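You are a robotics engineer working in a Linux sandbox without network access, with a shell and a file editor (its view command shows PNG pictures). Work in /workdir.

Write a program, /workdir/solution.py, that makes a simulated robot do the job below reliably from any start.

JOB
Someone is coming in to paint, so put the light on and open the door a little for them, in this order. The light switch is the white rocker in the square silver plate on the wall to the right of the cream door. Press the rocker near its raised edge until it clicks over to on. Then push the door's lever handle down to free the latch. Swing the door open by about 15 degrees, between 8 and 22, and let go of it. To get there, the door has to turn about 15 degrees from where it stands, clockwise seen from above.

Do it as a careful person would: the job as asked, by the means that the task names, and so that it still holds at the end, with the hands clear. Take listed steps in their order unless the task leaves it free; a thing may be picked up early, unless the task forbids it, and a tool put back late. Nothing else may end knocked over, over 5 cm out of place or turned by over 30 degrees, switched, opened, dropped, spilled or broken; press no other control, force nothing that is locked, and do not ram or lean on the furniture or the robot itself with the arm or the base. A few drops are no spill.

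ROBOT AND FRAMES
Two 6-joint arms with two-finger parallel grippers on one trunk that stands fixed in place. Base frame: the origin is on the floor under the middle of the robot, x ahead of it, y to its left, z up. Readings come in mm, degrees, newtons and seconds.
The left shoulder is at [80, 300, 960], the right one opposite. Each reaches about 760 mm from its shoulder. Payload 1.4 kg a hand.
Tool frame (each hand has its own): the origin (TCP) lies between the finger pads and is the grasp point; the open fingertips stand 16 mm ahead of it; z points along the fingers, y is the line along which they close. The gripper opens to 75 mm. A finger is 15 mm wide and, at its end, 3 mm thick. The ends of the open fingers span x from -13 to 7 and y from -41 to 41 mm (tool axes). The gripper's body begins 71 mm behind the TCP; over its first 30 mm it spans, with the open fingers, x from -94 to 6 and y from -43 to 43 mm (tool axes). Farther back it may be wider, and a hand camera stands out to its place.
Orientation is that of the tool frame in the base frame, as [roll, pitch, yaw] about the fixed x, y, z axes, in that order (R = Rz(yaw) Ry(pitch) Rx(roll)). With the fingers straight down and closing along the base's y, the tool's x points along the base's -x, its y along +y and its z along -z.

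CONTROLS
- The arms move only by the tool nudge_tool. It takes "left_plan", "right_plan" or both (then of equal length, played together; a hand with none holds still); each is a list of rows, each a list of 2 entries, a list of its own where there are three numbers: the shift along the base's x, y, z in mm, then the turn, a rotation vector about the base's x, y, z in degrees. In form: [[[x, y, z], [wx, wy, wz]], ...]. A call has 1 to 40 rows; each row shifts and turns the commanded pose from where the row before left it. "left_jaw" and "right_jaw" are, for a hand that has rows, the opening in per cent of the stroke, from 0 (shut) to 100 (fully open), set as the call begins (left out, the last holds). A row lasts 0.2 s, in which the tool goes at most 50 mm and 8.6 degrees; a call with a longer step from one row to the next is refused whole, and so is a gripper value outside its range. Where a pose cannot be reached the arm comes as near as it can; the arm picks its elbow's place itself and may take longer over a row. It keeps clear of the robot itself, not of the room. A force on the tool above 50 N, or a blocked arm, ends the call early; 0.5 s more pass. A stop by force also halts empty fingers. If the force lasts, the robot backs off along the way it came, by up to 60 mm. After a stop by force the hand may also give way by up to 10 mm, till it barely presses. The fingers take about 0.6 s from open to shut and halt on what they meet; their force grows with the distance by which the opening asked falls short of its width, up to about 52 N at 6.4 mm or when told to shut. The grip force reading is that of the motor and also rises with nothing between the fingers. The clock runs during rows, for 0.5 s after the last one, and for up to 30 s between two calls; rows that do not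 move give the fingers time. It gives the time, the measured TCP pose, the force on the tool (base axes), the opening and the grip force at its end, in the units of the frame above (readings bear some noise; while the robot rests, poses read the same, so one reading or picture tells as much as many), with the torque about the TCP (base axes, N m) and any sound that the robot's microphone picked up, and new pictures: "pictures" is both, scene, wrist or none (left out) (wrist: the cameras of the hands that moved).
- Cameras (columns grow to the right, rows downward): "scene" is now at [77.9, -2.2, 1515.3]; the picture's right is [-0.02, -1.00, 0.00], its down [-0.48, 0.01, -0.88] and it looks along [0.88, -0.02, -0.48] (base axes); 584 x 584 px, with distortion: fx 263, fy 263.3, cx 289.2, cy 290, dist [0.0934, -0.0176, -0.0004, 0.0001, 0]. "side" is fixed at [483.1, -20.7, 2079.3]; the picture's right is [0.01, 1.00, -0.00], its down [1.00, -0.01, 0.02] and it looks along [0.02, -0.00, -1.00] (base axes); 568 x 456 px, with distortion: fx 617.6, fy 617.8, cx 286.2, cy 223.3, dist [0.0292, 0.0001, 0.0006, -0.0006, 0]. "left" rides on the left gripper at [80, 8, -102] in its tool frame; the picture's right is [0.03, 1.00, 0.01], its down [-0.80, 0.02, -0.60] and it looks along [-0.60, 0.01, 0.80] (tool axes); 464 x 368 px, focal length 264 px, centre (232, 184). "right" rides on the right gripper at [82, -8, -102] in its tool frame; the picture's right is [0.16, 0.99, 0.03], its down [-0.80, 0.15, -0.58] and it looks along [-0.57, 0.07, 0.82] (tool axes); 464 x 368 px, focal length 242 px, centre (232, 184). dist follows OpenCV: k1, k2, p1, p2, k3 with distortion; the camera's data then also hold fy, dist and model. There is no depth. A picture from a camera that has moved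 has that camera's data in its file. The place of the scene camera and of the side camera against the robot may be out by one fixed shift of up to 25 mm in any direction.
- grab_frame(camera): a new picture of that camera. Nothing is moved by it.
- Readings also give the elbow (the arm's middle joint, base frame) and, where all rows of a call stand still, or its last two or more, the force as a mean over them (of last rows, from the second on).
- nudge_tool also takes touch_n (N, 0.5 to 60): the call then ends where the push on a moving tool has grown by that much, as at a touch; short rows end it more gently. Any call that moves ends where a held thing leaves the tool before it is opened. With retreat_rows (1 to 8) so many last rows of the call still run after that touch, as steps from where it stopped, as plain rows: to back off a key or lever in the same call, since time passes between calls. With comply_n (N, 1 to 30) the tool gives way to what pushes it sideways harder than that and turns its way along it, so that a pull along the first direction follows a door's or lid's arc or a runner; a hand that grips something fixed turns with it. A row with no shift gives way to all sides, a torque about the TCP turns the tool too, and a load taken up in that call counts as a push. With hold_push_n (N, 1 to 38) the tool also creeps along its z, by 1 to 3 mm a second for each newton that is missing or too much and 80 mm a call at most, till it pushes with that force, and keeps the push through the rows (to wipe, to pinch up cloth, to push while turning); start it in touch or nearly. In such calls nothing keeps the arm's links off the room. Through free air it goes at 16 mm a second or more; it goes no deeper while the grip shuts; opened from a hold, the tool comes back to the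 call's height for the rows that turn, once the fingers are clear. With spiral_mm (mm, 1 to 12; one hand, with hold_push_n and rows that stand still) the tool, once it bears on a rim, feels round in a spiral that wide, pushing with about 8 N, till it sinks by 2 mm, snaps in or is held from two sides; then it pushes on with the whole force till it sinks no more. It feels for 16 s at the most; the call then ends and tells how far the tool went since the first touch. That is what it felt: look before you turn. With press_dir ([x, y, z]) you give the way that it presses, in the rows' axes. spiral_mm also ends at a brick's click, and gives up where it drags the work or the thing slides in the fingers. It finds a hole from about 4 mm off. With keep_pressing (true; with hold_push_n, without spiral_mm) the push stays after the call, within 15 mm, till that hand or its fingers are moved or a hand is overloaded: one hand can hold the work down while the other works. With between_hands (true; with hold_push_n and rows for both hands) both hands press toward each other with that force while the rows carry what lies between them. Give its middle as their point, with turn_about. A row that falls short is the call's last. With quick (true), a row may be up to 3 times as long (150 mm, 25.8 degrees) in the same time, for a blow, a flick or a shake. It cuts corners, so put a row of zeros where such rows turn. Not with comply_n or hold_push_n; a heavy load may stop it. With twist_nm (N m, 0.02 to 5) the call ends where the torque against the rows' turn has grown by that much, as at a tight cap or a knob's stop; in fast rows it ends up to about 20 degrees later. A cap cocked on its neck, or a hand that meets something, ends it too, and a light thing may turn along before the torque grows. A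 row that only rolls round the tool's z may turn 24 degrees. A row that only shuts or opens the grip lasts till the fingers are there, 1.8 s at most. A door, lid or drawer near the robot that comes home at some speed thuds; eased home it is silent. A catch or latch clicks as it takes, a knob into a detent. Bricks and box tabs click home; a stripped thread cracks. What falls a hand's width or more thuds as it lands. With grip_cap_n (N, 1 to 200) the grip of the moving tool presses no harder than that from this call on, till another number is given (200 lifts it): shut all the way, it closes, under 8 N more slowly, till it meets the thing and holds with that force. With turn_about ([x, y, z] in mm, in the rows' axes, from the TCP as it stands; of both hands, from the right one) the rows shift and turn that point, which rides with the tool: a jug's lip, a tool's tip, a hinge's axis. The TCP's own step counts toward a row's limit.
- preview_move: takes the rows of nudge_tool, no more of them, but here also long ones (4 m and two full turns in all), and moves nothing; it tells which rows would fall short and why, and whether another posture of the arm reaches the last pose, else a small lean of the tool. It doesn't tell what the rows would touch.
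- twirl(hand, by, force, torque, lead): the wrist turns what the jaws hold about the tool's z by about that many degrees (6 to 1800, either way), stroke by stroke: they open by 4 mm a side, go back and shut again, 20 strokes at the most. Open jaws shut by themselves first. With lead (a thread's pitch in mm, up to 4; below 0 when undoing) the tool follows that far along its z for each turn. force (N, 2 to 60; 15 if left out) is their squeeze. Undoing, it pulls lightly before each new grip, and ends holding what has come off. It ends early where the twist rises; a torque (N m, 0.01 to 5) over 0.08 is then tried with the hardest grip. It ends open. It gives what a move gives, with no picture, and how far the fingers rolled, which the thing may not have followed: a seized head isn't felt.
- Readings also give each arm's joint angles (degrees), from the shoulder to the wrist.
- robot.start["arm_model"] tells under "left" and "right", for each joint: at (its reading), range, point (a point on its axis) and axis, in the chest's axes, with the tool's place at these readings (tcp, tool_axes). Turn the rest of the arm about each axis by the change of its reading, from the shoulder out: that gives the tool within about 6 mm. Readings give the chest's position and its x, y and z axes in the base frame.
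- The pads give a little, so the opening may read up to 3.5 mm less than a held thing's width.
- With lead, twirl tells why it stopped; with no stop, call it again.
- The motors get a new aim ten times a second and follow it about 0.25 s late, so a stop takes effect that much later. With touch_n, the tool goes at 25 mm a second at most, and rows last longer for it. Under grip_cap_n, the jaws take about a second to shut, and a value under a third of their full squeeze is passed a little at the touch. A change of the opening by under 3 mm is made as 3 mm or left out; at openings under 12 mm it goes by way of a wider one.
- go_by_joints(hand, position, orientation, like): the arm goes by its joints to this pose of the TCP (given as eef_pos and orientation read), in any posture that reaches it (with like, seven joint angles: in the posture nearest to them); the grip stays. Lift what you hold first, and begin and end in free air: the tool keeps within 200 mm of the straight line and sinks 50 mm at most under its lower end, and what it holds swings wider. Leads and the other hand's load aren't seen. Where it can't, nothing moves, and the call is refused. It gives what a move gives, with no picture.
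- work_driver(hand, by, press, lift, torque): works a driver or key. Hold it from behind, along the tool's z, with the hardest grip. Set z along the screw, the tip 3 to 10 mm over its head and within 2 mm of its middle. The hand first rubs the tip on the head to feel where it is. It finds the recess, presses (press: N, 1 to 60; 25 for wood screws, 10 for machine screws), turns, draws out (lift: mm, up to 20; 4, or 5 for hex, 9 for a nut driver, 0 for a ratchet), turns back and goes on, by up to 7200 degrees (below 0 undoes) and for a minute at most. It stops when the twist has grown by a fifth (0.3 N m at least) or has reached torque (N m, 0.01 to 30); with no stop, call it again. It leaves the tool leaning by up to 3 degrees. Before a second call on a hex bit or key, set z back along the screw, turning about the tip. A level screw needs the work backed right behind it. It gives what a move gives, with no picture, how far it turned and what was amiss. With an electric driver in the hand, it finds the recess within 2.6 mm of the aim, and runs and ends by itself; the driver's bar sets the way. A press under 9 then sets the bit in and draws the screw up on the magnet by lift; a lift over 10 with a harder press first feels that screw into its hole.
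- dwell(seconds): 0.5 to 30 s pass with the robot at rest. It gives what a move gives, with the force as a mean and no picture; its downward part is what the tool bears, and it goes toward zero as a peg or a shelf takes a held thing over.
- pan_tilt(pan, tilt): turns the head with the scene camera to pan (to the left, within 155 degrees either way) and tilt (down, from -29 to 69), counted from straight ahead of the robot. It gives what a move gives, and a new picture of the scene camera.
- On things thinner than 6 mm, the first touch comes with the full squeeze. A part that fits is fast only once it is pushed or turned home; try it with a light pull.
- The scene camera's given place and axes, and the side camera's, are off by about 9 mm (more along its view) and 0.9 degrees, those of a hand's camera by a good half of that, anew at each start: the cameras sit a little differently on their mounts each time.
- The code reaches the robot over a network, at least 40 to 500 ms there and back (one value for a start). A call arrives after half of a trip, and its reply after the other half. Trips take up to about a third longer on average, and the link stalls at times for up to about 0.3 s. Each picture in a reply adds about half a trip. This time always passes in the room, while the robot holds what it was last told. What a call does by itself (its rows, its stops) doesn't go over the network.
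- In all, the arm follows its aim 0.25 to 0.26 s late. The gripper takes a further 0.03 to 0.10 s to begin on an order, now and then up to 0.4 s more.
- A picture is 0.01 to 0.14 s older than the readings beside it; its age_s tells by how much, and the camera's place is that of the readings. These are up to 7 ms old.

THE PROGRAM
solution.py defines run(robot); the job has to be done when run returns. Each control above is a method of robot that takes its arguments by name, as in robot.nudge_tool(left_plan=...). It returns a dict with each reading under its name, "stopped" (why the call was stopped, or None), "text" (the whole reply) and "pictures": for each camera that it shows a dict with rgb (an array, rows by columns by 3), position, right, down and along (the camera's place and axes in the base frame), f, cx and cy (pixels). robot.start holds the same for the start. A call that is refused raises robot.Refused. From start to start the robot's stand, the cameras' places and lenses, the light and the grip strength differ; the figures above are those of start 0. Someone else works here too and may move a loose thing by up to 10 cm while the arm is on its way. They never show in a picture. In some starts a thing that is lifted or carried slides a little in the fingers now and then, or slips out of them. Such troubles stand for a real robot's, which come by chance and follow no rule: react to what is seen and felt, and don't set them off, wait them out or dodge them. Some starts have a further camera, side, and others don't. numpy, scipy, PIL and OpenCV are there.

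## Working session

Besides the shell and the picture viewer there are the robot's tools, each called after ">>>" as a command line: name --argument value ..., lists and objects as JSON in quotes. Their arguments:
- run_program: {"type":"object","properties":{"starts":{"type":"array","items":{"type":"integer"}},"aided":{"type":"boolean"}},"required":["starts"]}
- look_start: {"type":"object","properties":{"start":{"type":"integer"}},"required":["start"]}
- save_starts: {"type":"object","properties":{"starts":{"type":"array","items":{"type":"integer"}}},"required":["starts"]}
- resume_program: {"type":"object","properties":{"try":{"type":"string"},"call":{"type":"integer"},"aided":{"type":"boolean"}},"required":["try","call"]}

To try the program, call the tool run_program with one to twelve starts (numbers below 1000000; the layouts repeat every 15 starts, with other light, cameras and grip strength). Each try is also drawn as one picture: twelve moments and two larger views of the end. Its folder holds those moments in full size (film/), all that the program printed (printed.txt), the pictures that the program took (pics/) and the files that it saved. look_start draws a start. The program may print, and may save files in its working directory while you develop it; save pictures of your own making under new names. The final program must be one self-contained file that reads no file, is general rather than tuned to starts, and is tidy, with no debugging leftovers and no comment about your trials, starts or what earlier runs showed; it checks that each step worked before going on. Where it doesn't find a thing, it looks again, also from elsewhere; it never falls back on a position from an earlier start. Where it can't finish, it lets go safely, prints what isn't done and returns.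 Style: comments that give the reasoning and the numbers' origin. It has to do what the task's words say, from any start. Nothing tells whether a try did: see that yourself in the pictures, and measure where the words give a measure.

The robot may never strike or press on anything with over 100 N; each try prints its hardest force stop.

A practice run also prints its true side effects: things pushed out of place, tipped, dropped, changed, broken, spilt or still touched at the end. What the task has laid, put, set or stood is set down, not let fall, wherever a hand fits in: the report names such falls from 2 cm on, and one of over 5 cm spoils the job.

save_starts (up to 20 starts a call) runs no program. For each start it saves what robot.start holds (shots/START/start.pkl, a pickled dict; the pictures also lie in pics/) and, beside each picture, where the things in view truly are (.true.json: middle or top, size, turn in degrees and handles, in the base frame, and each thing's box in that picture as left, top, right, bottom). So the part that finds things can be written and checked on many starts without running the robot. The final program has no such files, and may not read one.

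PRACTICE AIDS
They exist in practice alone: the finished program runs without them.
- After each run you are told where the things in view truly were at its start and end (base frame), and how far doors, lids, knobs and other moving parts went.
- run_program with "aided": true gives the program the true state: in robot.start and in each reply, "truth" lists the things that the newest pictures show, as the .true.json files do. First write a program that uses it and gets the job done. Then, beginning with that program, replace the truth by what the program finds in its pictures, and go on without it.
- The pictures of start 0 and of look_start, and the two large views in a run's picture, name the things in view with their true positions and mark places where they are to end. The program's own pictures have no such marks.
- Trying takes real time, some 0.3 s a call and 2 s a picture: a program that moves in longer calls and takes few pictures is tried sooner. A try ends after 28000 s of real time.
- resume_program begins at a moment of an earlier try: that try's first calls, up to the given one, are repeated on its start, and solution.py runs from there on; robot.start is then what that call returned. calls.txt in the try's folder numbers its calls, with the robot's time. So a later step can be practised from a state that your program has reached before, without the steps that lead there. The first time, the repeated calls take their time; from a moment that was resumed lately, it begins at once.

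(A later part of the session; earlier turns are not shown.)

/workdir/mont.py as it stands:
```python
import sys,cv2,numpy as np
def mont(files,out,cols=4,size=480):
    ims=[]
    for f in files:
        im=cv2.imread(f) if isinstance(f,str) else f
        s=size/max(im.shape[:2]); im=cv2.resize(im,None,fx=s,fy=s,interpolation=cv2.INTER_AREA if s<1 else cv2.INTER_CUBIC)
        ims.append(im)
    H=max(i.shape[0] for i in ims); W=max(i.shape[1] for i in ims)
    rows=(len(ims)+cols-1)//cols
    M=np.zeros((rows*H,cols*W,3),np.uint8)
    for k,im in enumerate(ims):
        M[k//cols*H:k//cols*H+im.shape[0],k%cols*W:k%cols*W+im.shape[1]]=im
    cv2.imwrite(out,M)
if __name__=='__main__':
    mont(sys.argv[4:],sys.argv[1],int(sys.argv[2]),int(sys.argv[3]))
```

View /workdir/pics/m_scene.png

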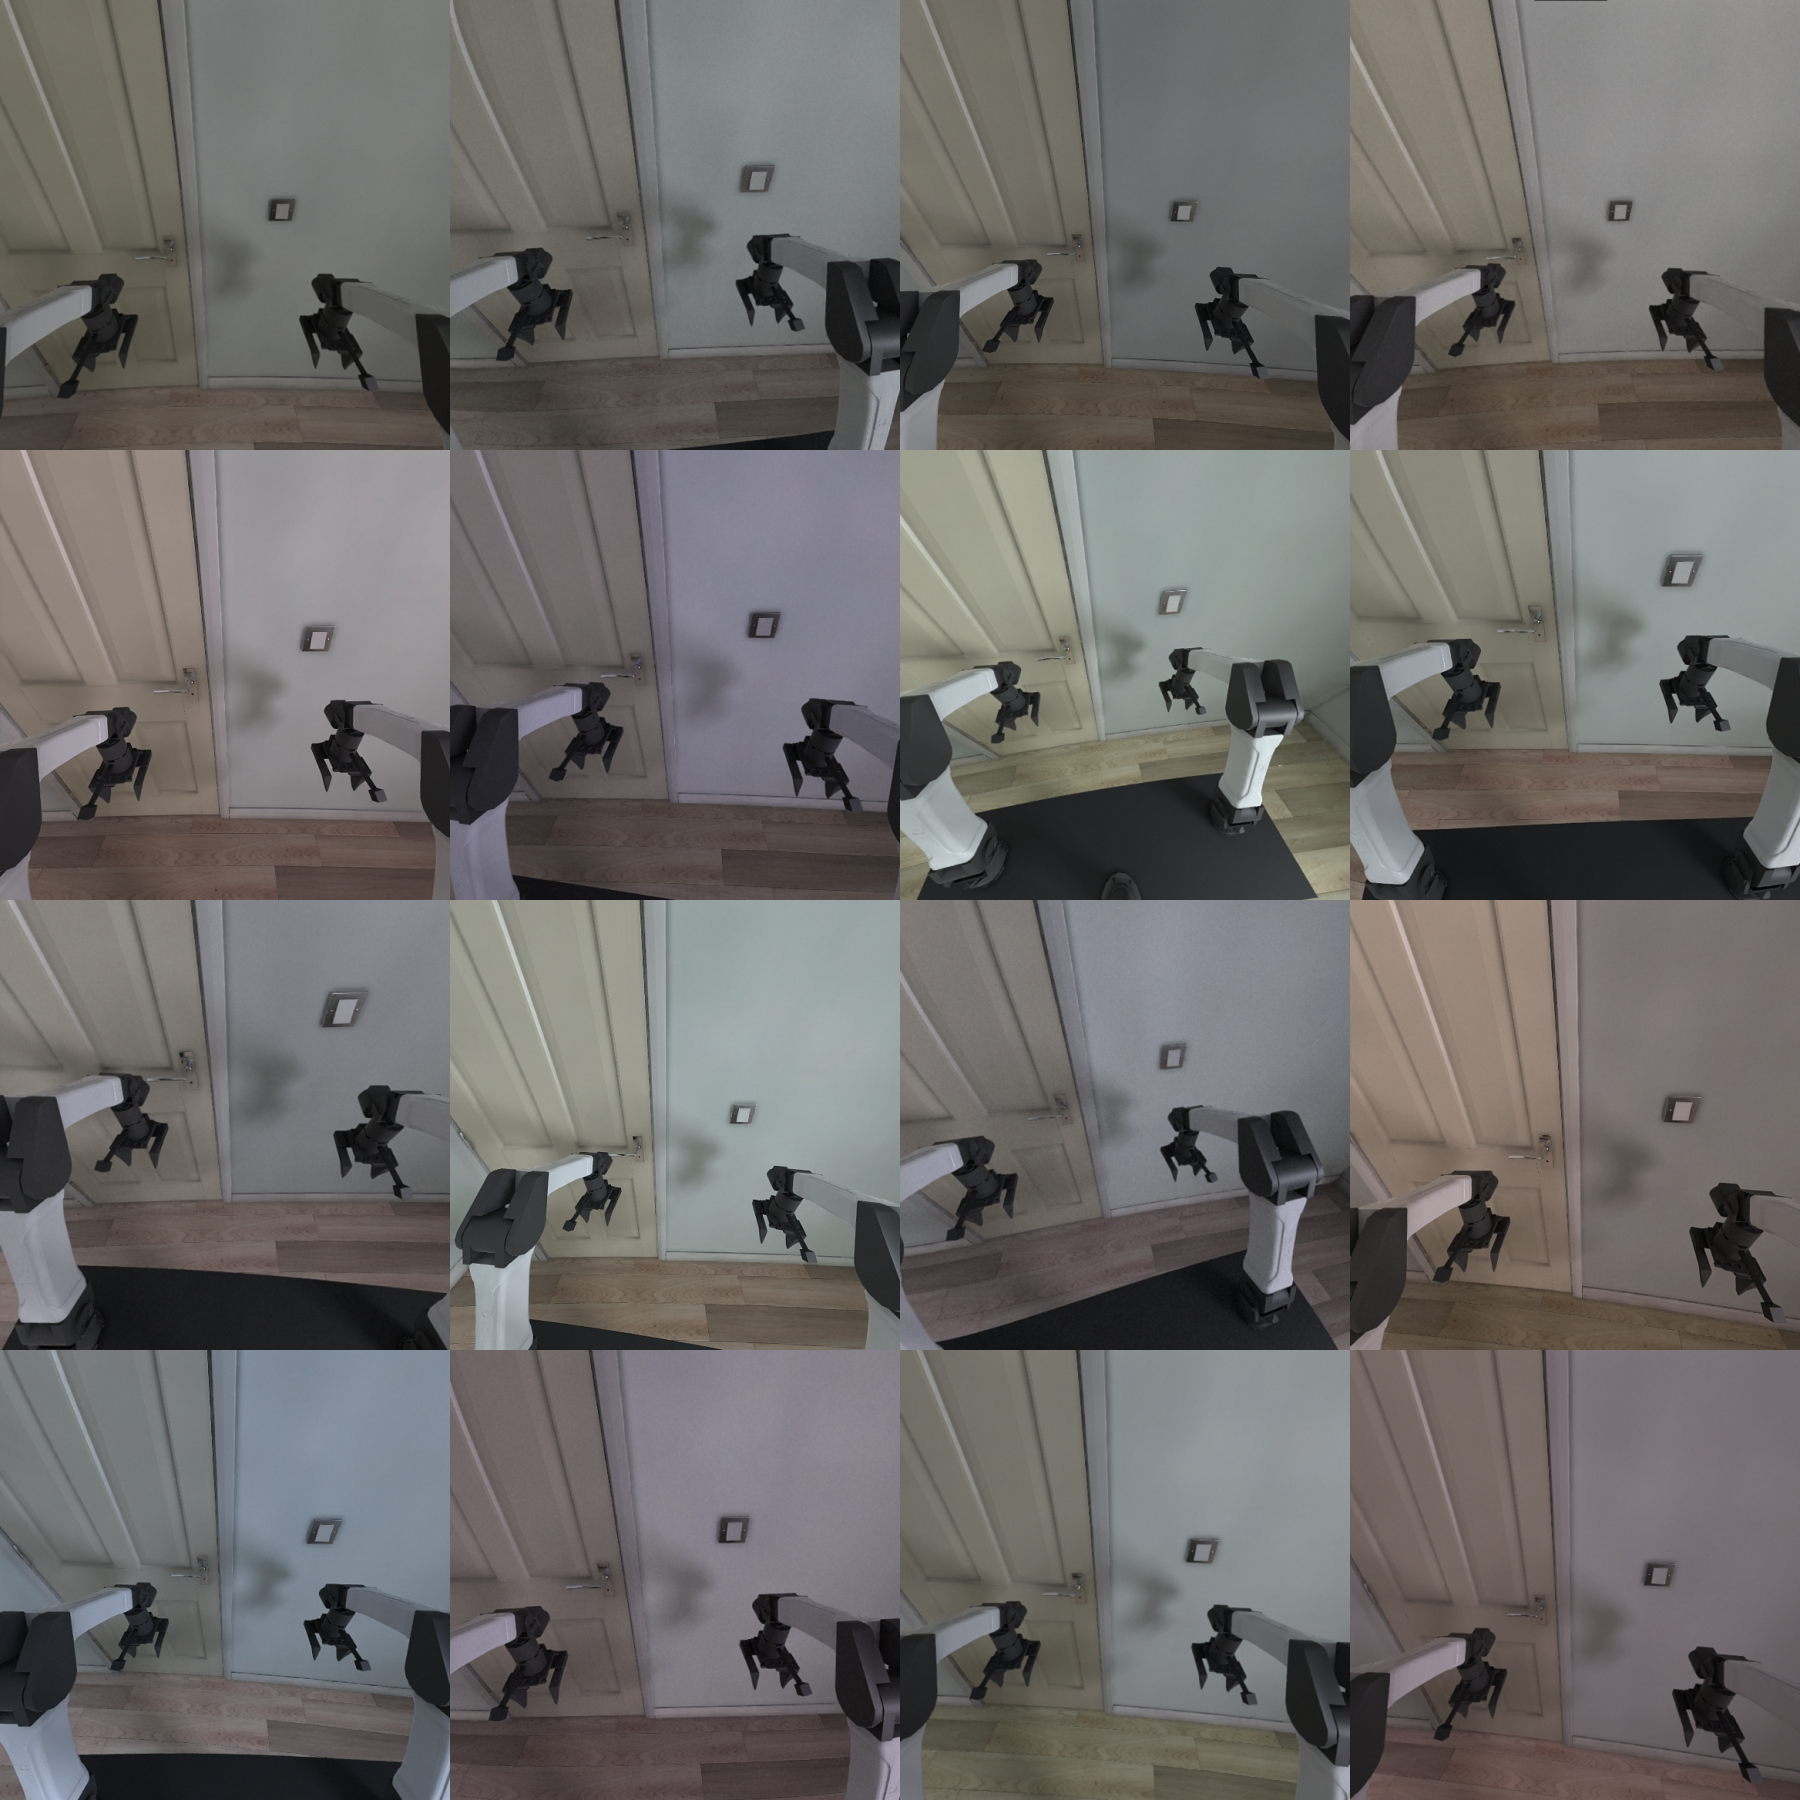

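```bash
cd /workdir; cat > z.py <<'E'
import json,cv2
from mont import mont
ims=[]
for i in [0,4,7,8]:
  for cam in ['scene','side']:
    t=json.load(open(f'shots/{i}/pics/000_{cam}.true.json'))
    im=cv2.imread(f'shots/{i}/pics/000_{cam}.png')
    im=cv2.copyMakeBorder(im,60,60,60,60,0)
    for th in t['things'][:2]:
        b=th['box']; cx=(b[0]+b[2])//2+60; cy=(b[1]+b[3])//2+60
        ims.append(im[cy-50:cy+50,cx-50:cx+50])
mont(ims,'pics/z.png',4,400)
E
python3 z.py
```

```text
(no output)
```

View /workdir/pics/z.png

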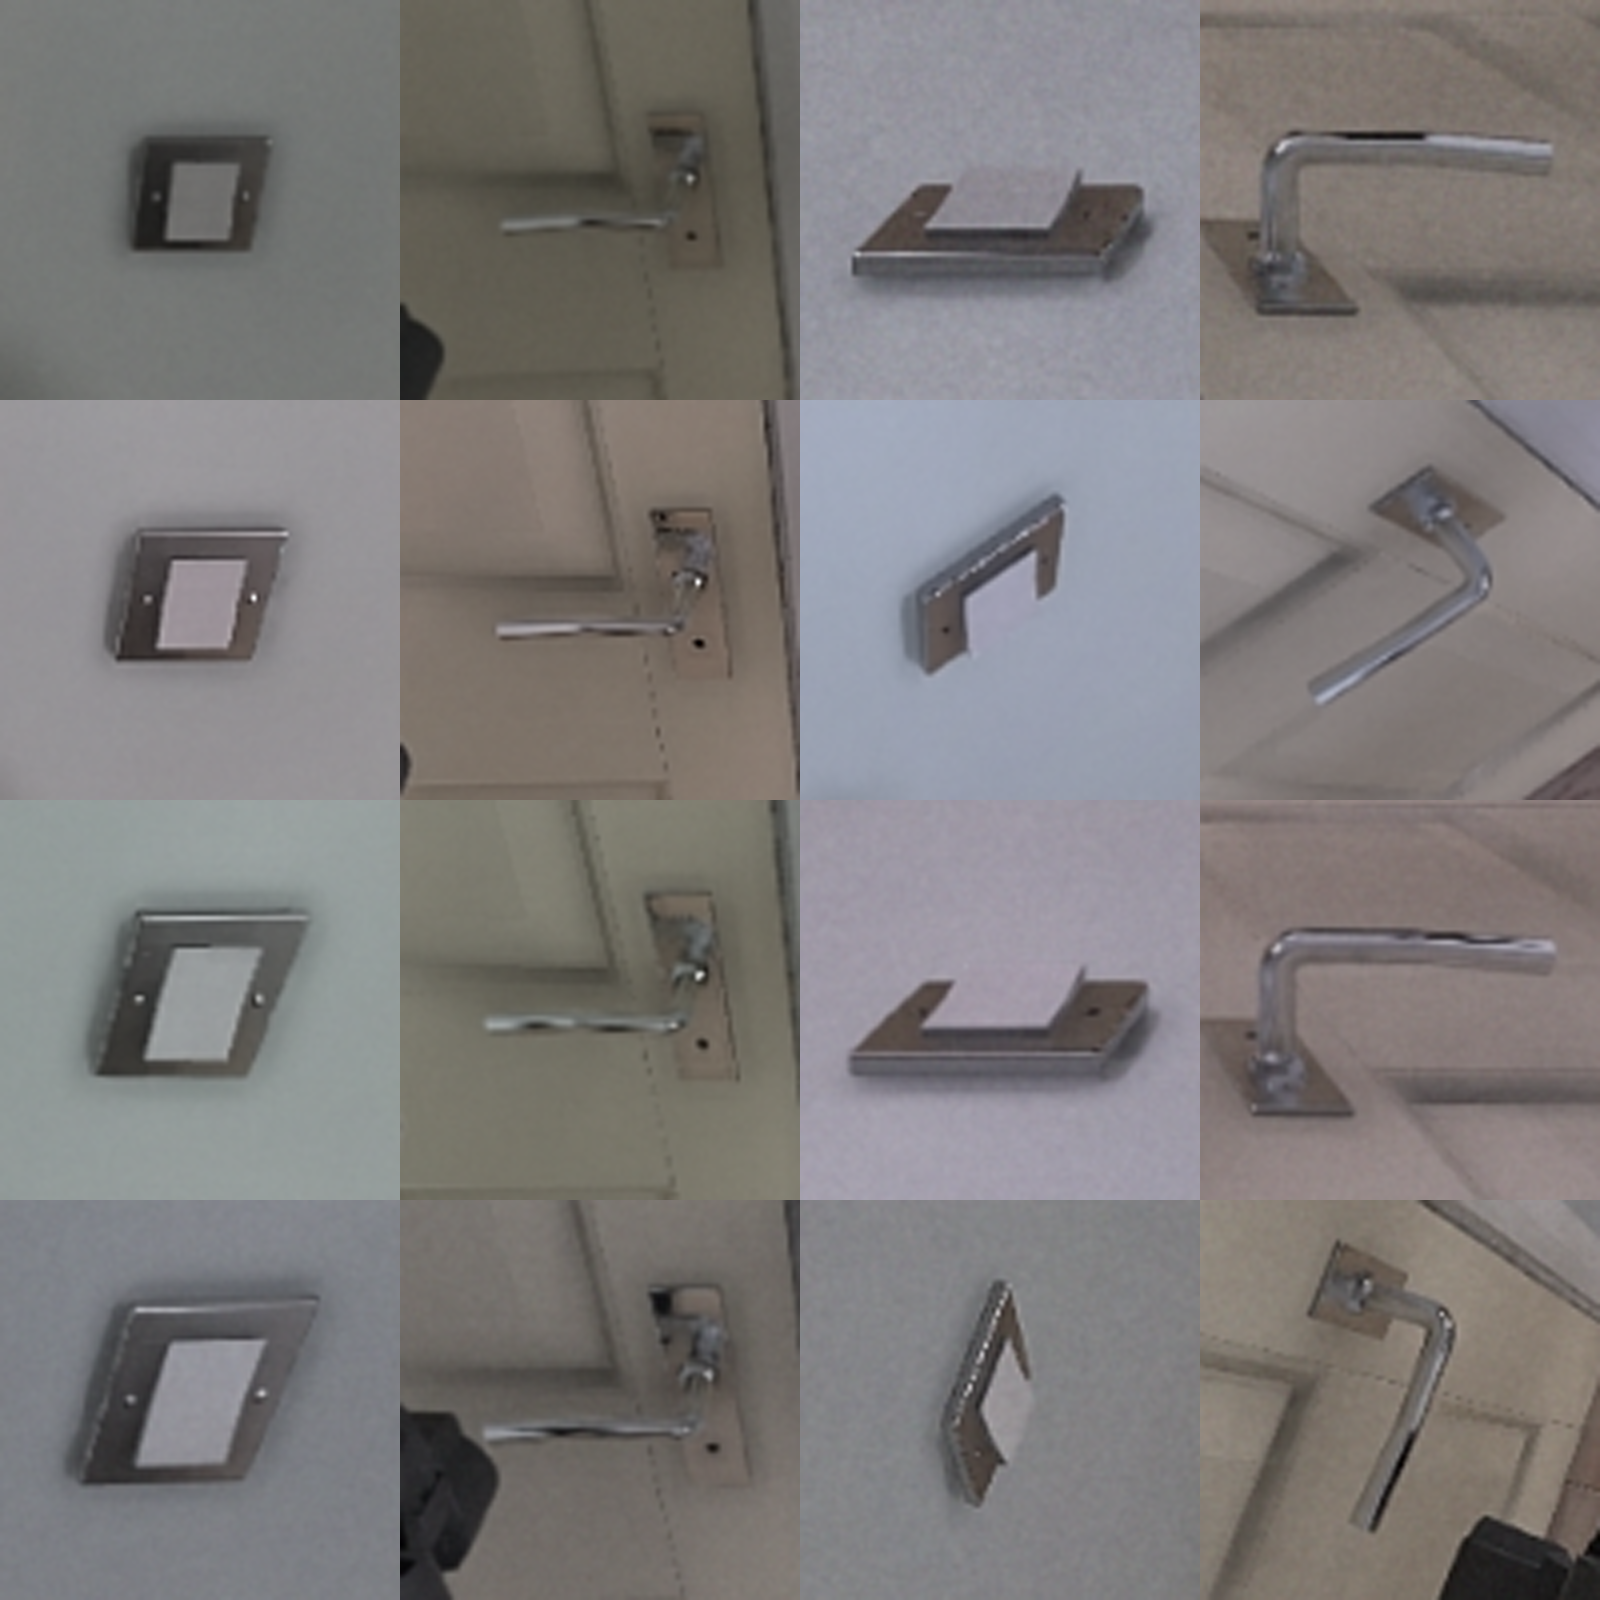

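```bash
cd /workdir; cat > kin.py <<'E'
import pickle,json,numpy as np
from scipy.spatial.transform import Rotation as Rot
from scipy.optimize import least_squares
S=pickle.load(open('shots/0/start.pkl','rb'))
M=S['arm_model']
def fk(hand,q):
    m=M[hand]; R=np.eye(3); t=np.zeros(3); pts=[]
    for i in range(7):
        ax=np.array(m['axis'][i]); p=np.array(m['point'][i])
        pts.append(R@p+t+[0,0,960])
        Ri=Rot.from_rotvec(ax*np.radians(q[i]-m['at'][i])).as_matrix()
        t=R@(p-Ri@p)+t; R=R@Ri
    return R@np.array(m['tcp'])+t+[0,0,960], R@np.array(m['tool_axes']).T, pts
def ik(hand,p,R,q0=None):
    m=M[hand]; idx=[0,1,3,4,5,6]
    lo=np.array(m['range'])[idx,0]; hi=np.array(m['range'])[idx,1]
    q0=np.array(m['at'] if q0 is None else q0)[idx]
    def f(x):
        q=np.zeros(7); q[idx]=x
        pp,RR,_=fk(hand,q)
        return np.r_[pp-p,300*Rot.from_matrix(RR@R.T).as_rotvec()]
    r=least_squares(f,np.clip(q0,lo+.1,hi-.1),bounds=(lo,hi))
    q=np.zeros(7); q[idx]=r.x
    return q,np.linalg.norm(r.fun)
def rv(ax,deg): 
    ax=np.array(ax,float); return Rot.from_rotvec(ax/np.linalg.norm(ax)*np.radians(deg)).as_matrix()
if __name__=='__main__':
    np.set_printoptions(precision=0,suppress=True,linewidth=200)
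    for i in [0,6,9,10,3]:
        t={th['name']:th for th in json.load(open(f'shots/{i}/pics/000_scene.true.json'))['things']}
        L=t['door lever']; n=-np.array(L['axis']); n/=np.linalg.norm(n); up=np.array([0,0,1.]); left=np.cross(up,n)
        h=np.array(L['handles'][0]); piv=np.array(L['pivot']); hinge=np.array(t['door']['pivot'])
        print('start',i)
        for pitch in [0,20,35,50]:
          for side in [1]:
            z=n*np.cos(np.radians(pitch))-up*np.sin(np.radians(pitch)); x=side*left
            R=np.c_[x,np.cross(z,x),z]
            Rl=rv(-n,38); Rd=rv([0,0,-1],16)
            poses=[(h-120*z,R),(h,R),(piv+Rl@(h-piv),Rl@R),(hinge+Rd@(h-hinge),Rd@R),(hinge+Rd@(h-80*z-hinge),Rd@R)]
            q=None;out=[]
            for p,RR in poses:
                q,e=ik('left',p,RR,q); out.append(f'{q[[0,1,3,4,5,6]]}{e:.0f}')
            print(' ',pitch,side,*out)
        s=np.array(t['light switch rocker']['handles'][0])
        for pitch in [-15,0,20,35]:
            z=n*np.cos(np.radians(pitch))-up*np.sin(np.radians(pitch)); y=left
            R=np.c_[np.cross(y,z),y,z]; q=None;out=[]
            for p in [s-200*n,s-16*z]:
                q,e=ik('right',p,R,q); out.append(f'{q[[0,1,3,4,5,6]]}{e:.0f}')
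            print('  sw',pitch,*out)
E
python3 kin.py
```

```text
start 0
  0 1 [ 12.  19. 133. -61. 102. -90.]0 [  9.  39.  99. -48.  99. -90.]0 [ 10.  41. 100. -51.  99. -52.]0 [ -3.   6. 149. -65.  70. -90.]0 [-11. -11. 165. -64.  63. -90.]0
  20 1 [ 12.   8. 113. -10. 100. -86.]0 [  9.  34.  87. -10.  98. -87.]0 [  5.  35.  93. -22.  82. -52.]0 [ -2.  -5. 136. -20.  72. -97.]0 [ -9. -26. 143.  -6.  66. -99.]0
  35 1 [ 11.  15.  85.  26.  98. -84.]0 [  9.  38.  66.  21.  97. -85.]0 [  2.  37.  78.   3.  71. -56.]0 [  -1.   -4.  121.    9.   75. -100.]0 [  -6.  -19.  122.   24.   72. -103.]0
  50 1 [  9.  42.  27.  71.  96. -83.]0 [  8.  62.  14.  64.  95. -84.]5 [  0.  48.  50.  35.  61. -64.]0 [   0.    4.  103.   34.   80. -103.]0 [  -3.   -6.   98.   49.   78. -105.]0
  sw -15 [ 16.  -8. 127. -44. 106.  -4.]0 [  9.  31.  81. -37. 100.  -3.]0
  sw 0 [ 15. -10. 113. -14. 106.   0.]0 [  9.  32.  64.  -6. 100.   0.]0
  sw 20 [ 14.  -1.  87.  24. 104.   5.]0 [ 9. 51. 14. 43. 99.  3.]21
  sw 35 [ 13.  14.  58.  54. 101.   8.]0 [ 8. 49. 14. 53. 97.  4.]72
start 6
  0 1 [ 29.   8. 146. -63. 120. -90.]0 [ 20.  27. 118. -55. 112. -90.]0 [ 21.  29. 119. -58. 112. -52.]0 [ 16. -14. 165. -62.  91. -90.]0 [ 17. -53. 175. -31.  93. -90.]9
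  20 1 [ 27.  -5. 124.  -7. 117. -79.]0 [ 20.  20. 106. -15. 110. -82.]0 [ 16.  21. 114. -29.  94. -49.]0 [ 16. -26. 150. -14.  91. -90.]0 [ 17. -51. 152.   9.  92. -89.]0
  35 1 [ 25.   2.  98.  27. 111. -74.]0 [ 19.  22.  89.  15. 106. -78.]0 [ 12.  20. 103.  -6.  81. -51.]0 [ 16. -22. 135.  13.  91. -89.]0 [ 17. -38. 132.  32.  91. -89.]0
  50 1 [ 21.  19.  62.  61. 104. -72.]0 [ 18.  32.  64.  45. 102. -75.]0 [  9.  25.  87.  18.  69. -56.]0 [ 16. -13. 118.  35.  91. -89.]0 [ 16. -23. 110.  53.  91. -89.]0
  sw -15 [  2. -29. 139. -36.  91.  -0.]0 [  2.  14. 103. -42.  91.  -0.]0
  sw 0 [  2. -28. 124.  -7.  91.   0.]0 [  2.  13.  89. -12.  91.   0.]0
  sw 20 [  2. -17.  99.  28.  91.   0.]0 [ 2. 26. 51. 33. 91.  0.]0
  sw 35 [ 2. -4. 77. 53. 91.  1.]0 [ 2. 43. 14. 64. 90.  0.]31
start 9
  0 1 [ 21.   9. 149. -68. 117. -90.]0 [ 13.  27. 122. -59. 109. -90.]0 [ 14.  30. 122. -62. 109. -52.]0 [  6. -11. 168. -67.  85. -90.]0 [  2. -56. 175. -27.  82. -90.]19
  20 1 [ 19.  -7. 129. -10. 113. -81.]0 [ 13.  19. 110. -18. 107. -84.]0 [  8.  21. 117. -32.  91. -50.]0 [  6. -27. 153. -16.  86. -92.]0 [  3. -54. 155.   9.  83. -92.]0
  35 1 [ 17.  -0. 104.  24. 108. -77.]0 [ 12.  21.  94.  11. 104. -80.]0 [  4.  20. 107.  -9.  78. -52.]0 [  6. -23. 138.  11.  87. -92.]0 [  5. -41. 135.  31.  85. -93.]0
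  50 1 [ 14.  16.  70.  56. 102. -75.]0 [ 11.  30.  71.  40. 100. -77.]0 [  1.  25.  90.  16.  67. -58.]0 [  7. -15. 122.  33.  88. -93.]0 [  6. -25. 114.  51.  87. -93.]0
  sw -15 [ 11. -16. 135. -44.  95.  -1.]0 [  9.  24.  92. -42.  93.  -1.]0
  sw 0 [ 11. -17. 121. -14.  95.   0.]0 [  9.  24.  78. -11.  93.   0.]0
  sw 20 [10. -8. 96. 23. 94.  2.]0 [ 8. 44. 24. 42. 93.  1.]0
  sw 35 [10.  4. 71. 49. 93.  2.]0 [ 8. 48. 14. 57. 92.  1.]50
start 10
  0 1 [ 26.  21. 130. -61. 112. -90.]0 [ 20.  40.  98. -48. 106. -90.]0 [ 21.  42.  98. -51. 107. -52.]0 [ 14.   6. 151. -67.  84. -90.]0 [ 11. -12. 168. -66.  81. -90.]0
  20 1 [ 25.  10. 111. -10. 110. -83.]0 [ 20.  35.  85. -10. 105. -84.]0 [ 17.  36.  93. -23.  90. -50.]0 [ 14.  -6. 138. -22.  84. -92.]0 [ 12. -28. 146.  -8.  82. -93.]0
  35 1 [ 23.  17.  83.  26. 106. -79.]0 [ 19.  40.  65.  21. 103. -81.]0 [ 13.  37.  80.   1.  78. -53.]0 [ 14.  -4. 123.   6.  85. -93.]0 [ 13. -21. 125.  21.  84. -94.]0
  50 1 [ 21.  45.  21.  75. 101. -77.]0 [ 19.  62.  14.  64.  99. -79.]6 [ 10.  72.   2.  61.  66. -59.]25 [ 15.   3. 105.  32.  87. -94.]0 [ 14.  -7. 101.  46.  86. -95.]0
  sw -15 [ -0. -21. 137. -42.  94.  -1.]0 [ -2.  20.  97. -43.  92.  -1.]0
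  sw 0 [ -0. -21. 123. -12.  94.   0.]0 [ -2.  19.  83. -12.  92.   0.]0
  sw 20 [ -0. -12.  98.  24.  93.   1.]0 [-2. 34. 40. 35. 92.  1.]0
  sw 35 [-1.  1. 74. 50. 93.  2.]0 [-2. 46. 14. 60. 92.  1.]41
start 3
  0 1 [  6.  10. 145. -65. 100. -90.]0 [  3.  30. 115. -55.  97. -90.]0 [  3.  33. 115. -58.  98. -52.]0 [-13.  -3. 160. -66.  65. -90.]0 [-25. -25. 173. -58.  54. -90.]0
  20 1 [  5.  -3. 125. -11.  99. -87.]0 [  2.  23. 103. -16.  97. -88.]0 [ -2.  26. 108. -28.  81. -53.]0 [-12. -17. 145. -17.  68. -99.]0 [ -22.  -38.  149.    3.   59. -103.]0
  35 1 [  4.   3.  99.  23.  97. -85.]0 [  2.  26.  86.  13.  96. -86.]0 [ -5.  27.  95.  -3.  69. -58.]0 [ -10.  -14.  130.   11.   72. -103.]0 [ -17.  -29.  128.   29.   67. -108.]0
  50 1 [  3.  22.  60.  58.  95. -84.]0 [  2.  37.  59.  45.  94. -85.]0 [ -7.  34.  74.  26.  60. -65.]0 [  -8.   -7.  113.   35.   77. -105.]0 [ -12.  -16.  106.   52.   75. -109.]0
  sw -15 [ 23.  -6. 125. -46. 108.  -5.]0 [ 16.  33.  78. -36. 101.  -3.]0
  sw 0 [ 23.  -7. 112. -15. 108.   0.]0 [ 16.  34.  60.  -5. 102.   0.]0
  sw 20 [ 22.   2.  85.  24. 106.   6.]0 [ 15.  52.  14.  42. 100.   3.]26
  sw 35 [ 20.  16.  55.  55. 103.   9.]0 [15. 50. 14. 52. 98.  5.]76
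```

```bash
cd /workdir; cat > lib0.py <<'E'
import pickle, numpy as np
from scipy.spatial.transform import Rotation as Rot
np.set_printoptions(precision=1,suppress=True,linewidth=200)
UP=np.array([0,0,1.])
def unit(v): v=np.asarray(v,float); return v/np.linalg.norm(v)
def rv(ax,deg): return Rot.from_rotvec(unit(ax)*np.radians(deg)).as_matrix()
LOG=[]
class Arm:
    def __init__(s,robot,hand):
        s.robot=robot; s.hand=hand; s.r=robot.start; s.cp,s.cR=s.p,s.R
    @property
    def p(s): return np.array(s.r[s.hand+'_eef_pos'],float)
    @property
    def R(s): return Rot.from_euler('xyz',s.r[s.hand+'_orientation'],degrees=True).as_matrix()
    def send(s,poses,jaw=None,tag='',**kw):
        rows=[];p,R=s.cp,s.cR
        for q,Q in poses:
            rows.append([(q-p).tolist(),np.degrees(Rot.from_matrix(Q@R.T).as_rotvec()).tolist()]); p,R=q,Q
        kw[s.hand+'_plan']=rows
        if jaw is not None: kw[s.hand+'_jaw']=jaw
        s.r=s.robot.nudge_tool(**kw); s.cp,s.cR=p,R
        r=s.r
        print(tag,'t',r['clock'],'p',s.p,'err',s.p-p,np.degrees(Rot.from_matrix(s.R@R.T).as_rotvec()),'F',r[s.hand+'_force'],'w',r[s.hand+'_grip_width'],r[s.hand+'_grasp_force'],r['stopped'],{k:v for k,v in r.items() if k not in s.robot.start and k!='truth'})
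        LOG.append((tag,r))
        if r['stopped']: s.cp,s.cR=s.p,s.R
        return r
    def line(s,p,R=None,step=35,turn=7,rest=0):
        R=s.cR if R is None else R
        w=Rot.from_matrix(R@s.cR.T).as_rotvec()
        n=int(max(1,np.ceil(np.linalg.norm(p-s.cp)/step),np.ceil(np.degrees(np.linalg.norm(w))/turn)))
        return [(s.cp+(p-s.cp)*k/n,Rot.from_rotvec(w*k/n).as_matrix()@s.cR) for k in range(1,n+1)]+[(p,R)]*rest
    def go(s,p,R=None,step=35,turn=7,rest=1,**kw):
        return s.send(s.line(p,R,step,turn,rest),**kw)
def save(robot):
    pickle.dump([('start',robot.start)]+LOG,open('log.pkl','wb'))
E
cat lib0.py > solution.py; cat >> solution.py <<'E'
def run(robot):
  try:
    t={th['name']:th for th in robot.start['truth']} if isinstance(robot.start['truth'],list) else None
    if t is None: print(robot.start['truth']); return
    L=t['door lever']; n=unit(-np.array(L['axis'])); left=np.cross(UP,n)
    h=np.array(L['handles'][0]); piv=np.array(L['pivot']); hinge=np.array(t['door']['pivot'])
    s=np.array(t['light switch rocker']['handles'][0])
    A=Arm(robot,'right'); R=np.c_[-UP,left,n]
    A.go(s-200*n,R,jaw=0,pictures='both',tag='sw200')
    A.go(s-120*n+40*UP,R,pictures='wrist',tag='sw120')
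    A.go(s-60*n,R,pictures='both',tag='sw60')
    A.go(A.cp+(s-35*n-A.p),R,pictures='wrist',tag='sw35')
    for k in range(8):
        r=A.go(A.cp+4*n,tag='step',rest=2,pictures='wrist')
        if 'click' in r['text']: print(r['text']); break
    A.go(s-60*n,R,pictures='both',tag='after')
    A.go(s-250*n-150*UP,R,tag='away')
    B=Arm(robot,'left'); z=rv(left,30)@n; R=np.c_[left,np.cross(z,left),z]
    B.go(h-150*z,R,pictures='both',tag='lv150')
    B.go(h-100*z-50*UP,R,pictures='wrist',tag='lv100')
    B.go(h-60*z,R,pictures='both',tag='lv60')
    B.go(B.cp+h-B.p,R,jaw=70,step=15,pictures='both',tag='lv0')
    B.go(B.cp,R,jaw=0,rest=4,pictures='both',tag='grip')
    p0=B.cp
    for a in [10,20,30,38]:
        Q=rv(-n,a); B.go(piv+Q@(p0-piv),Q@R,turn=4,rest=2,pictures='wrist',tag=f'down{a}')
        print([(x['name'],x['now']) for x in B.r['truth']])
    p1,R1=B.cp,B.cR
    for a in [1,2,4]:
        Q=rv(-UP,a); B.go(hinge+Q@(p1-hinge),Q@R1,step=6,rest=2,pictures='both',tag=f'pull{a}')
        print([(x['name'],x['now']) for x in B.r['truth']])
    for a in [4,9,15]:
        Q=rv(-UP,a); B.go(hinge+Q@(p0-hinge),Q@R,step=8,rest=2,pictures='both',tag=f'swing{a}')
        print([(x['name'],x['now']) for x in B.r['truth']])
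    B.go(B.cp,jaw=80,rest=4,pictures='wrist',tag='open')
    B.go(B.cp-70*B.cR[:,2],step=15,pictures='both',tag='back')
    print([(x['name'],x['now']) for x in B.r['truth']])
    robot.dwell(seconds=10)
  finally: save(robot)
E
```

```text
(no output)
```

>>> run_program --starts '[0]' --aided true

```text
start 0: the program ran to its end; ended at 74 s after 32 calls; force stops 0; side effects: none; picture: runs/002_start0/film.png
truly, at the start (base frame, mm): light switch rocker middle [722.0, -224.0, 1196.0], turned to -7.0 degrees (shut -7.0, open 7.0); door lever middle [766.0, 237.0, 1024.0], turned to -0.0 degrees (shut 0.0, open 40.0); door middle [769.0, 525.0, 1002.0], turned to 0.0 degrees (shut 0.0, open 100.0)
truly, at the end (base frame, mm): light switch rocker middle [722.0, -224.0, 1196.0], turned to -7.0 degrees (shut -7.0, open 7.0); door lever middle [764.0, 237.0, 1024.0], turned to -0.0 degrees (shut 0.0, open 40.0); door middle [768.0, 525.0, 1002.0], turned to 0.1 degrees (shut 0.0, open 100.0)
truly, parts that move: light switch rocker turns from -7 (shut) to 7 (open) degrees: -7 at the start, -7 to -7 on the way, -7 at the end; door lever turns from 0 (shut) to 40 (open) degrees: -0 at the start, -0 to -0 on the way, -0 at the end; door turns from 0 (shut) to 100 (open) degrees: 0 at the start, 0 to 0.1 on the way, 0.1 at the end
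ver', -0.0), ('door', -0.0)]
pull1 t 45.7 p [ 695.5  262.5 1016.8] err [17.2  6.2 36.8] [ 1.2 -7.8  1.5] F [7.6, -0.6, 1.9] w 0.0 39.7 None {'left_mean force': [9.6, -0.31, 2.77], 'right_mean force': [3.8, 0.17, -0.27], "left joints allow a turn about the tool's z of": [60.0, -170.0]}
[('light switch rocker', -7.0), ('door lever', -0.0), ('door', 0.1)]
pull2 t 47.5 p [670.1 258.7 988. ] err [3.3 1.1 8. ] [ 0.6 -1.9  0.4] F [-0.5, -0.4, 0.2] w 0.0 40.7 None {'left_mean force': [3.13, -0.37, 1.0], 'right_mean force': [3.53, 0.16, -0.3], "left joints allow a turn about the tool's z of": [60.0, -170.0]}
[('light switch rocker', -7.0), ('door lever', -0.0), ('door', 0.1)]
pull4 t 49.7 p [645.1 258.6 974. ] err [ 1.3 -2.3 -6. ] [-0.2  0.6  0.1] F [4.8, 0.0, -0.6] w 0.0 40.7 None {'left_mean force': [6.18, -0.98, -0.49], 'right_mean force': [3.27, 0.27, 0.02], "left joints allow a turn about the tool's z of": [60.0, -180.0]}
[('light switch rocker', -7.0), ('door lever', -0.0), ('door', 0.1)]
swing4 t 52.3 p [ 645.5  276.  1011.9] err [  0.5   0.7 -12.1] [-0.4  0.9  0.1] F [-0.3, 0.5, -1.4] w 0.0 40.1 None {'left_mean force': [-1.48, 0.87, -2.96], 'right_mean force': [3.57, 0.2, -0.29], "left joints allow a turn about the tool's z of": [20.0, -210.0]}
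[('light switch rocker', -7.0), ('door lever', -0.0), ('door', 0.1)]
swing9 t 55.4 p [ 589.5  284.8 1019. ] err [ 0.2 -2.  -5. ] [-0.3  0.7  0.4] F [4.5, -0.7, 0.7] w 0.0 40.1 None {'left_mean force': [5.26, -1.24, 0.55], 'right_mean force': [3.71, 0.27, -0.31], "left joints allow a turn about the tool's z of": [20.0, -210.0]}
[('light switch rocker', -7.0), ('door lever', -0.0), ('door', 0.1)]
swing15 t 58.6 p [ 528.6  304.8 1024.4] err [ 4.4 -2.2  0.4] [ 0.  -0.2  0.2] F [2.1, -1.1, -0.4] w 0.0 39.7 None {'left_mean force': [3.72, -1.28, -0.18], 'right_mean force': [3.41, 0.01, 0.05], "left joints allow a turn about the tool's z of": [10.0, -220.0]}
[('light switch rocker', -7.0), ('door lever', -0.0), ('door', 0.1)]
open t 61.0 p [ 527.6  304.7 1022.7] err [ 3.4 -2.3 -1.3] [ 0.1 -0.1  0.2] F [3.4, -0.2, -0.1] w 59.6 0.1 None {'left_mean force': [2.76, -0.26, -0.17], 'right_mean force': [3.44, 0.19, -0.32], "left joints allow a turn about the tool's z of": [10.0, -220.0]}
back t 63.1 p [ 468.3  320.7 1061.6] err [ 2.5 -2.5  2.6] [ 0.1 -0.8  0.5] F [2.9, -1.1, 0.0] w 59.6 0.0 None {"left joints allow a turn about the tool's z of": [10.0, -220.0]}
[('light switch rocker', -7.0), ('door lever', -0.0), ('door', 0.1)]
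```

```bash
cd /workdir; ls runs/002_start0 runs/002_start0/pics | head -120 | tr '\n' ' '; cut -c1-190 runs/002_start0/printed.txt | head -32
```

```text
runs/002_start0: calls.txt film film.png log.pkl pics printed.txt solution.py  runs/002_start0/pics: 000_left.json 000_left.png 000_right.json 000_right.png 000_scene.json 000_scene.png 000_side.json 000_side.png 001_right.json 001_right.png 001_scene.json 001_scene.png 002_right.json 002_right.png 003_right.json 003_right.png 003_scene.json 003_scene.png 004_right.json 004_right.png 005_right.json 005_right.png 006_right.json 006_right.png 007_right.json 007_right.png 009_right.json 009_right.png 010_right.json 010_right.png 011_right.json 011_right.png 012_right.json 012_right.png 014_right.json 014_right.png 015_right.json 015_right.png 015_scene.json 015_scene.png 017_left.json 017_left.png 017_scene.json 017_scene.png 018_left.json 018_left.png 019_left.json 019_left.png 019_scene.json 019_scene.png 020_left.json 020_left.png 020_scene.json 020_scene.png 021_left.json 021_left.png 021_scene.json 021_scene.png 022_left.json 022_left.png 023_left.json 023_left.png 024_left.json 024_left.png 026_left.json 026_left.png 027_left.json 027_left.png 027_scene.json 027_scene.png 028_left.json 028_left.png 028_scene.json 028_scene.png 029_left.json 029_left.png 029_scene.json 029_scene.png 030_left.json 030_left.png 030_scene.json 030_scene.png 031_left.json 031_left.png 031_scene.json 031_scene.png 032_left.json 032_left.png 032_scene.json 032_scene.png 033_left.json 033_left.png 034_left.json 034_left.png 034_scene.json 034_scene.png sw200 t 3.5 p [ 517.3 -222.2 1182. ] err [-0.7 -0.2  6. ] [ 0.6 -0.4  0.4] F [-0.4, -2.5, 1.6] w 0.0 40.3 None {"right joints allow a turn about the tool's z of": [110.0, -110.0]}
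sw120 t 5.3 p [ 596.9 -220.3 1218.1] err [-1.1  2.5  2.1] [ 0.4 -0.3 -0.1] F [-4.3, -1.2, -3.0] w 0.0 40.2 None {"right joints allow a turn about the tool's z of": [110.0, -110.0]}
sw60 t 7.0 p [ 654.9 -220.6 1171. ] err [-3.1  2.8 -5. ] [ 0.2  0.7 -0.1] F [-6.1, 0.0, -2.5] w 0.0 40.0 None {"right joints allow a turn about the tool's z of": [110.0, -110.0]}
sw35 t 8.5 p [ 682.3 -223.8 1180.3] err [-3.8  2.7 -0.7] [ 0.4 -0.3 -0. ] F [-5.0, -0.6, -2.5] w 0.0 40.5 None {"right joints allow a turn about the tool's z of": [110.0, -110.0]}
step t 9.9 p [ 687.4 -223.5 1182.3] err [-2.7  3.   1.3] [ 0.4 -0.5 -0. ] F [-5.7, 0.0, -2.3] w 0.0 40.4 None {'left_mean force': [0.12, 0.04, 0.22], 'right_mean force': [-7.58, -0.71, -3.71
step t 11.4 p [ 691.5 -225.  1182.6] err [-2.6  1.5  1.6] [ 0.4 -0.5 -0. ] F [-6.4, -0.7, -2.4] w 0.0 39.7 None {'left_mean force': [-0.04, 0.24, -0.15], 'right_mean force': [-8.45, -0.85, -
step t 12.9 p [ 695.7 -224.4 1183.4] err [-2.4  2.2  2.4] [ 0.4 -0.5 -0. ] F [-5.3, 0.4, -2.7] w 0.0 39.9 None {'left_mean force': [0.04, -0.1, 0.38], 'right_mean force': [-7.09, -0.61, -2.8
step t 14.4 p [ 700.1 -225.4 1183.3] err [-2.   1.2  2.3] [ 0.4 -0.5 -0. ] F [-9.6, -1.1, -5.1] w 0.0 40.5 None {'left_mean force': [0.4, 0.17, 0.02], 'right_mean force': [-8.69, -0.67, -3.9
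step t 15.9 p [ 703.1 -224.6 1183.8] err [-3.   2.1  2.8] [ 0.4 -0.5 -0. ] F [-5.5, -0.5, -3.2] w 0.0 40.1 None {'left_mean force': [0.34, -0.08, -0.2], 'right_mean force': [-8.44, -0.72, -4
step t 17.4 p [ 707.4 -225.6 1184.2] err [-2.7  1.1  3.2] [ 0.4 -0.5 -0. ] F [-6.5, -0.3, -2.9] w 0.0 40.6 None {'left_mean force': [0.03, -0.17, 0.15], 'right_mean force': [-8.48, -0.83, -3
step t 18.9 p [ 712.2 -225.8 1184.3] err [-1.9  0.9  3.3] [ 0.4 -0.5 -0.1] F [-6.9, -1.3, -2.7] w 0.0 40.3 None {'left_mean force': [-0.1, 0.3, 0.03], 'right_mean force': [-7.67, -0.76, -3.9
step t 20.4 p [ 716.5 -225.2 1184.8] err [-1.6  1.6  3.8] [ 0.4 -0.5 -0. ] F [-6.4, -0.8, -3.7] w 0.0 40.0 None {'left_mean force': [0.16, -0.23, -0.05], 'right_mean force': [-9.2, -0.86, -4
after t 21.9 p [ 661.1 -222.8 1166.4] err [ 3.1  0.6 -9.6] [0.2 0.7 0.3] F [4.1, 0.9, 1.6] w 0.0 40.2 None {"right joints allow a turn about the tool's z of": [110.0, -110.0]}
away t 24.5 p [ 469.8 -219.1 1022.4] err [ 1.8  2.4 -3.6] [0.3 0.5 0.3] F [3.8, 0.2, -0.9] w 0.0 40.1 None {"right joints allow a turn about the tool's z of": [110.0, -110.0]}
lv150 t 28.5 p [ 556.7  267.2 1094.7] err [-1.4 -2.1 -5.3] [0.1 0.6 0.4] F [2.3, -0.4, 0.8] w 75.0 0.0 None {"left joints allow a turn about the tool's z of": [30.0, -200.0]}
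lv100 t 30.3 p [ 600.4  267.5 1027.3] err [-1.  -1.4  2.3] [-0.2 -0.3  0.4] F [0.4, -0.1, 1.5] w 75.0 0.1 None {"left joints allow a turn about the tool's z of": [30.0, -200.0]}
lv60 t 31.8 p [ 634.   266.9 1056. ] err [-2.  -1.6  1. ] [-0.1 -0.5  0.4] F [-5.7, -0.1, -1.3] w 75.0 0.2 None {"left joints allow a turn about the tool's z of": [30.0, -200.0]}
lv0 t 34.0 p [ 685.3  266.6 1020.5] err [-4.7 -3.  -3.5] [-0.2  0.7 -0. ] F [-7.0, 0.4, -0.8] w 53.0 0.0 None {"left joints allow a turn about the tool's z of": [30.0, -200.0]}
grip t 36.2 p [ 687.4  266.3 1024.2] err [-2.6 -3.3  0.2] [-0.3 -0.1  0.1] F [-5.8, 1.5, -1.0] w 0.0 40.1 None {'left_mean force': [-6.81, 0.63, -1.6], 'right_mean force': [3.46, 0.07, -0.08
down10 t 38.2 p [ 692.5  266.3 1020.8] err [ 2.5 -2.4  9.2] [ 0.7 -1.5  0. ] F [2.1, -1.6, 1.8] w 0.0 40.6 None {'left_mean force': [3.4, -1.0, 2.43], 'right_mean force': [3.48, 0.19, -0.05]
[('light switch rocker', -7.0), ('door lever', -0.0), ('door', -0.0)]
down20 t 40.2 p [ 696.9  265.8 1018.9] err [ 6.9  0.1 19.3] [ 0.7 -3.3  0.5] F [4.3, -1.5, 3.8] w 0.0 40.2 None {'left_mean force': [4.48, -0.5, 3.19], 'right_mean force': [3.3, -0.08, -0.26
[('light switch rocker', -7.0), ('door lever', -0.0), ('door', -0.0)]
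down30 t 42.1 p [ 699.5  264.1 1018. ] err [ 9.5  3.5 29.7] [ 1.3 -5.   0.9] F [2.2, 0.3, 3.9] w 0.0 40.3 None {'left_mean force': [2.85, -0.51, 3.97], 'right_mean force': [3.85, 0.46, -0.15
[('light switch rocker', -7.0), ('door lever', -0.0), ('door', -0.0)]
down38 t 44.0 p [ 701.   262.9 1016.8] err [11.1  7.7 36.8] [ 1.1 -6.6  1.3] F [1.6, 1.5, 3.9] w 0.0 39.7 None {'left_mean force': [3.06, 0.33, 4.16], 'right_mean force': [3.57, 0.41, -0.02]
[('light switch rocker', -7.0), ('door lever', -0.0), ('door', -0.0)]
pull1 t 45.7 p [ 695.5  262.5 1016.8] err [17.2  6.2 36.8] [ 1.2 -7.8  1.5] F [7.6, -0.6, 1.9] w 0.0 39.7 None {'left_mean force': [9.6, -0.31, 2.77], 'right_mean force': [3.8, 0.17, -0.27],
[('light switch rocker', -7.0), ('door lever', -0.0), ('door', 0.1)]
pull2 t 47.5 p [670.1 258.7 988. ] err [3.3 1.1 8. ] [ 0.6 -1.9  0.4] F [-0.5, -0.4, 0.2] w 0.0 40.7 None {'left_mean force': [3.13, -0.37, 1.0], 'right_mean force': [3.53, 0.16, -0.3], "lef
[('light switch rocker', -7.0), ('door lever', -0.0), ('door', 0.1)]
pull4 t 49.7 p [645.1 258.6 974. ] err [ 1.3 -2.3 -6. ] [-0.2  0.6  0.1] F [4.8, 0.0, -0.6] w 0.0 40.7 None {'left_mean force': [6.18, -0.98, -0.49], 'right_mean force': [3.27, 0.27, 0.02], 
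```

View /workdir/runs/002_start0/film.png

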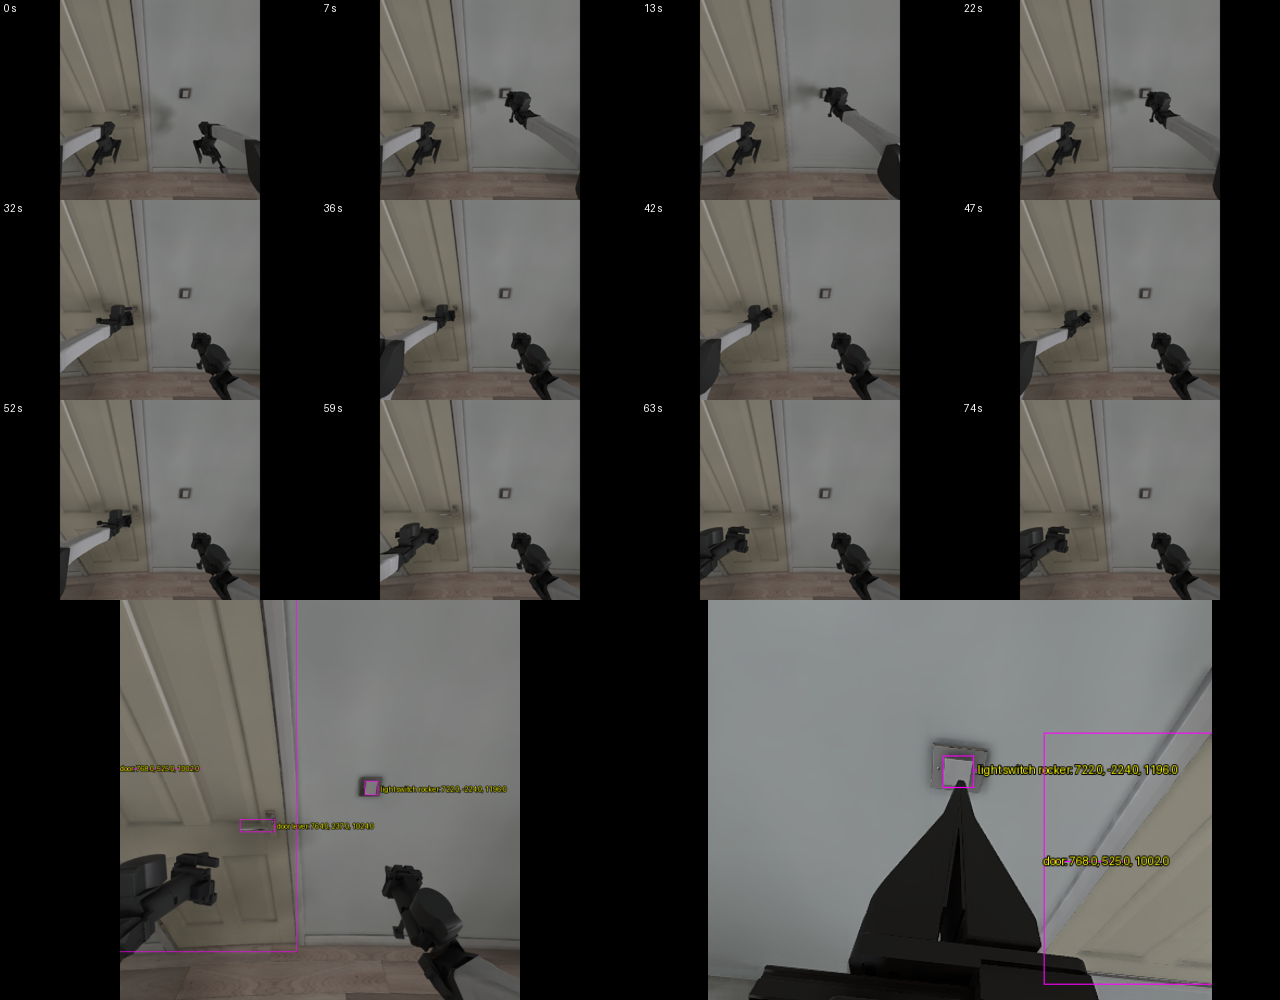

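```bash
cd /workdir; P=runs/002_start0/pics; python3 mont.py pics/a.png 4 464 $P/{001,002,003,014}_right.png $P/{017,018,019,020,021,022,026,028}_left.png
```

```text
(no output)
```

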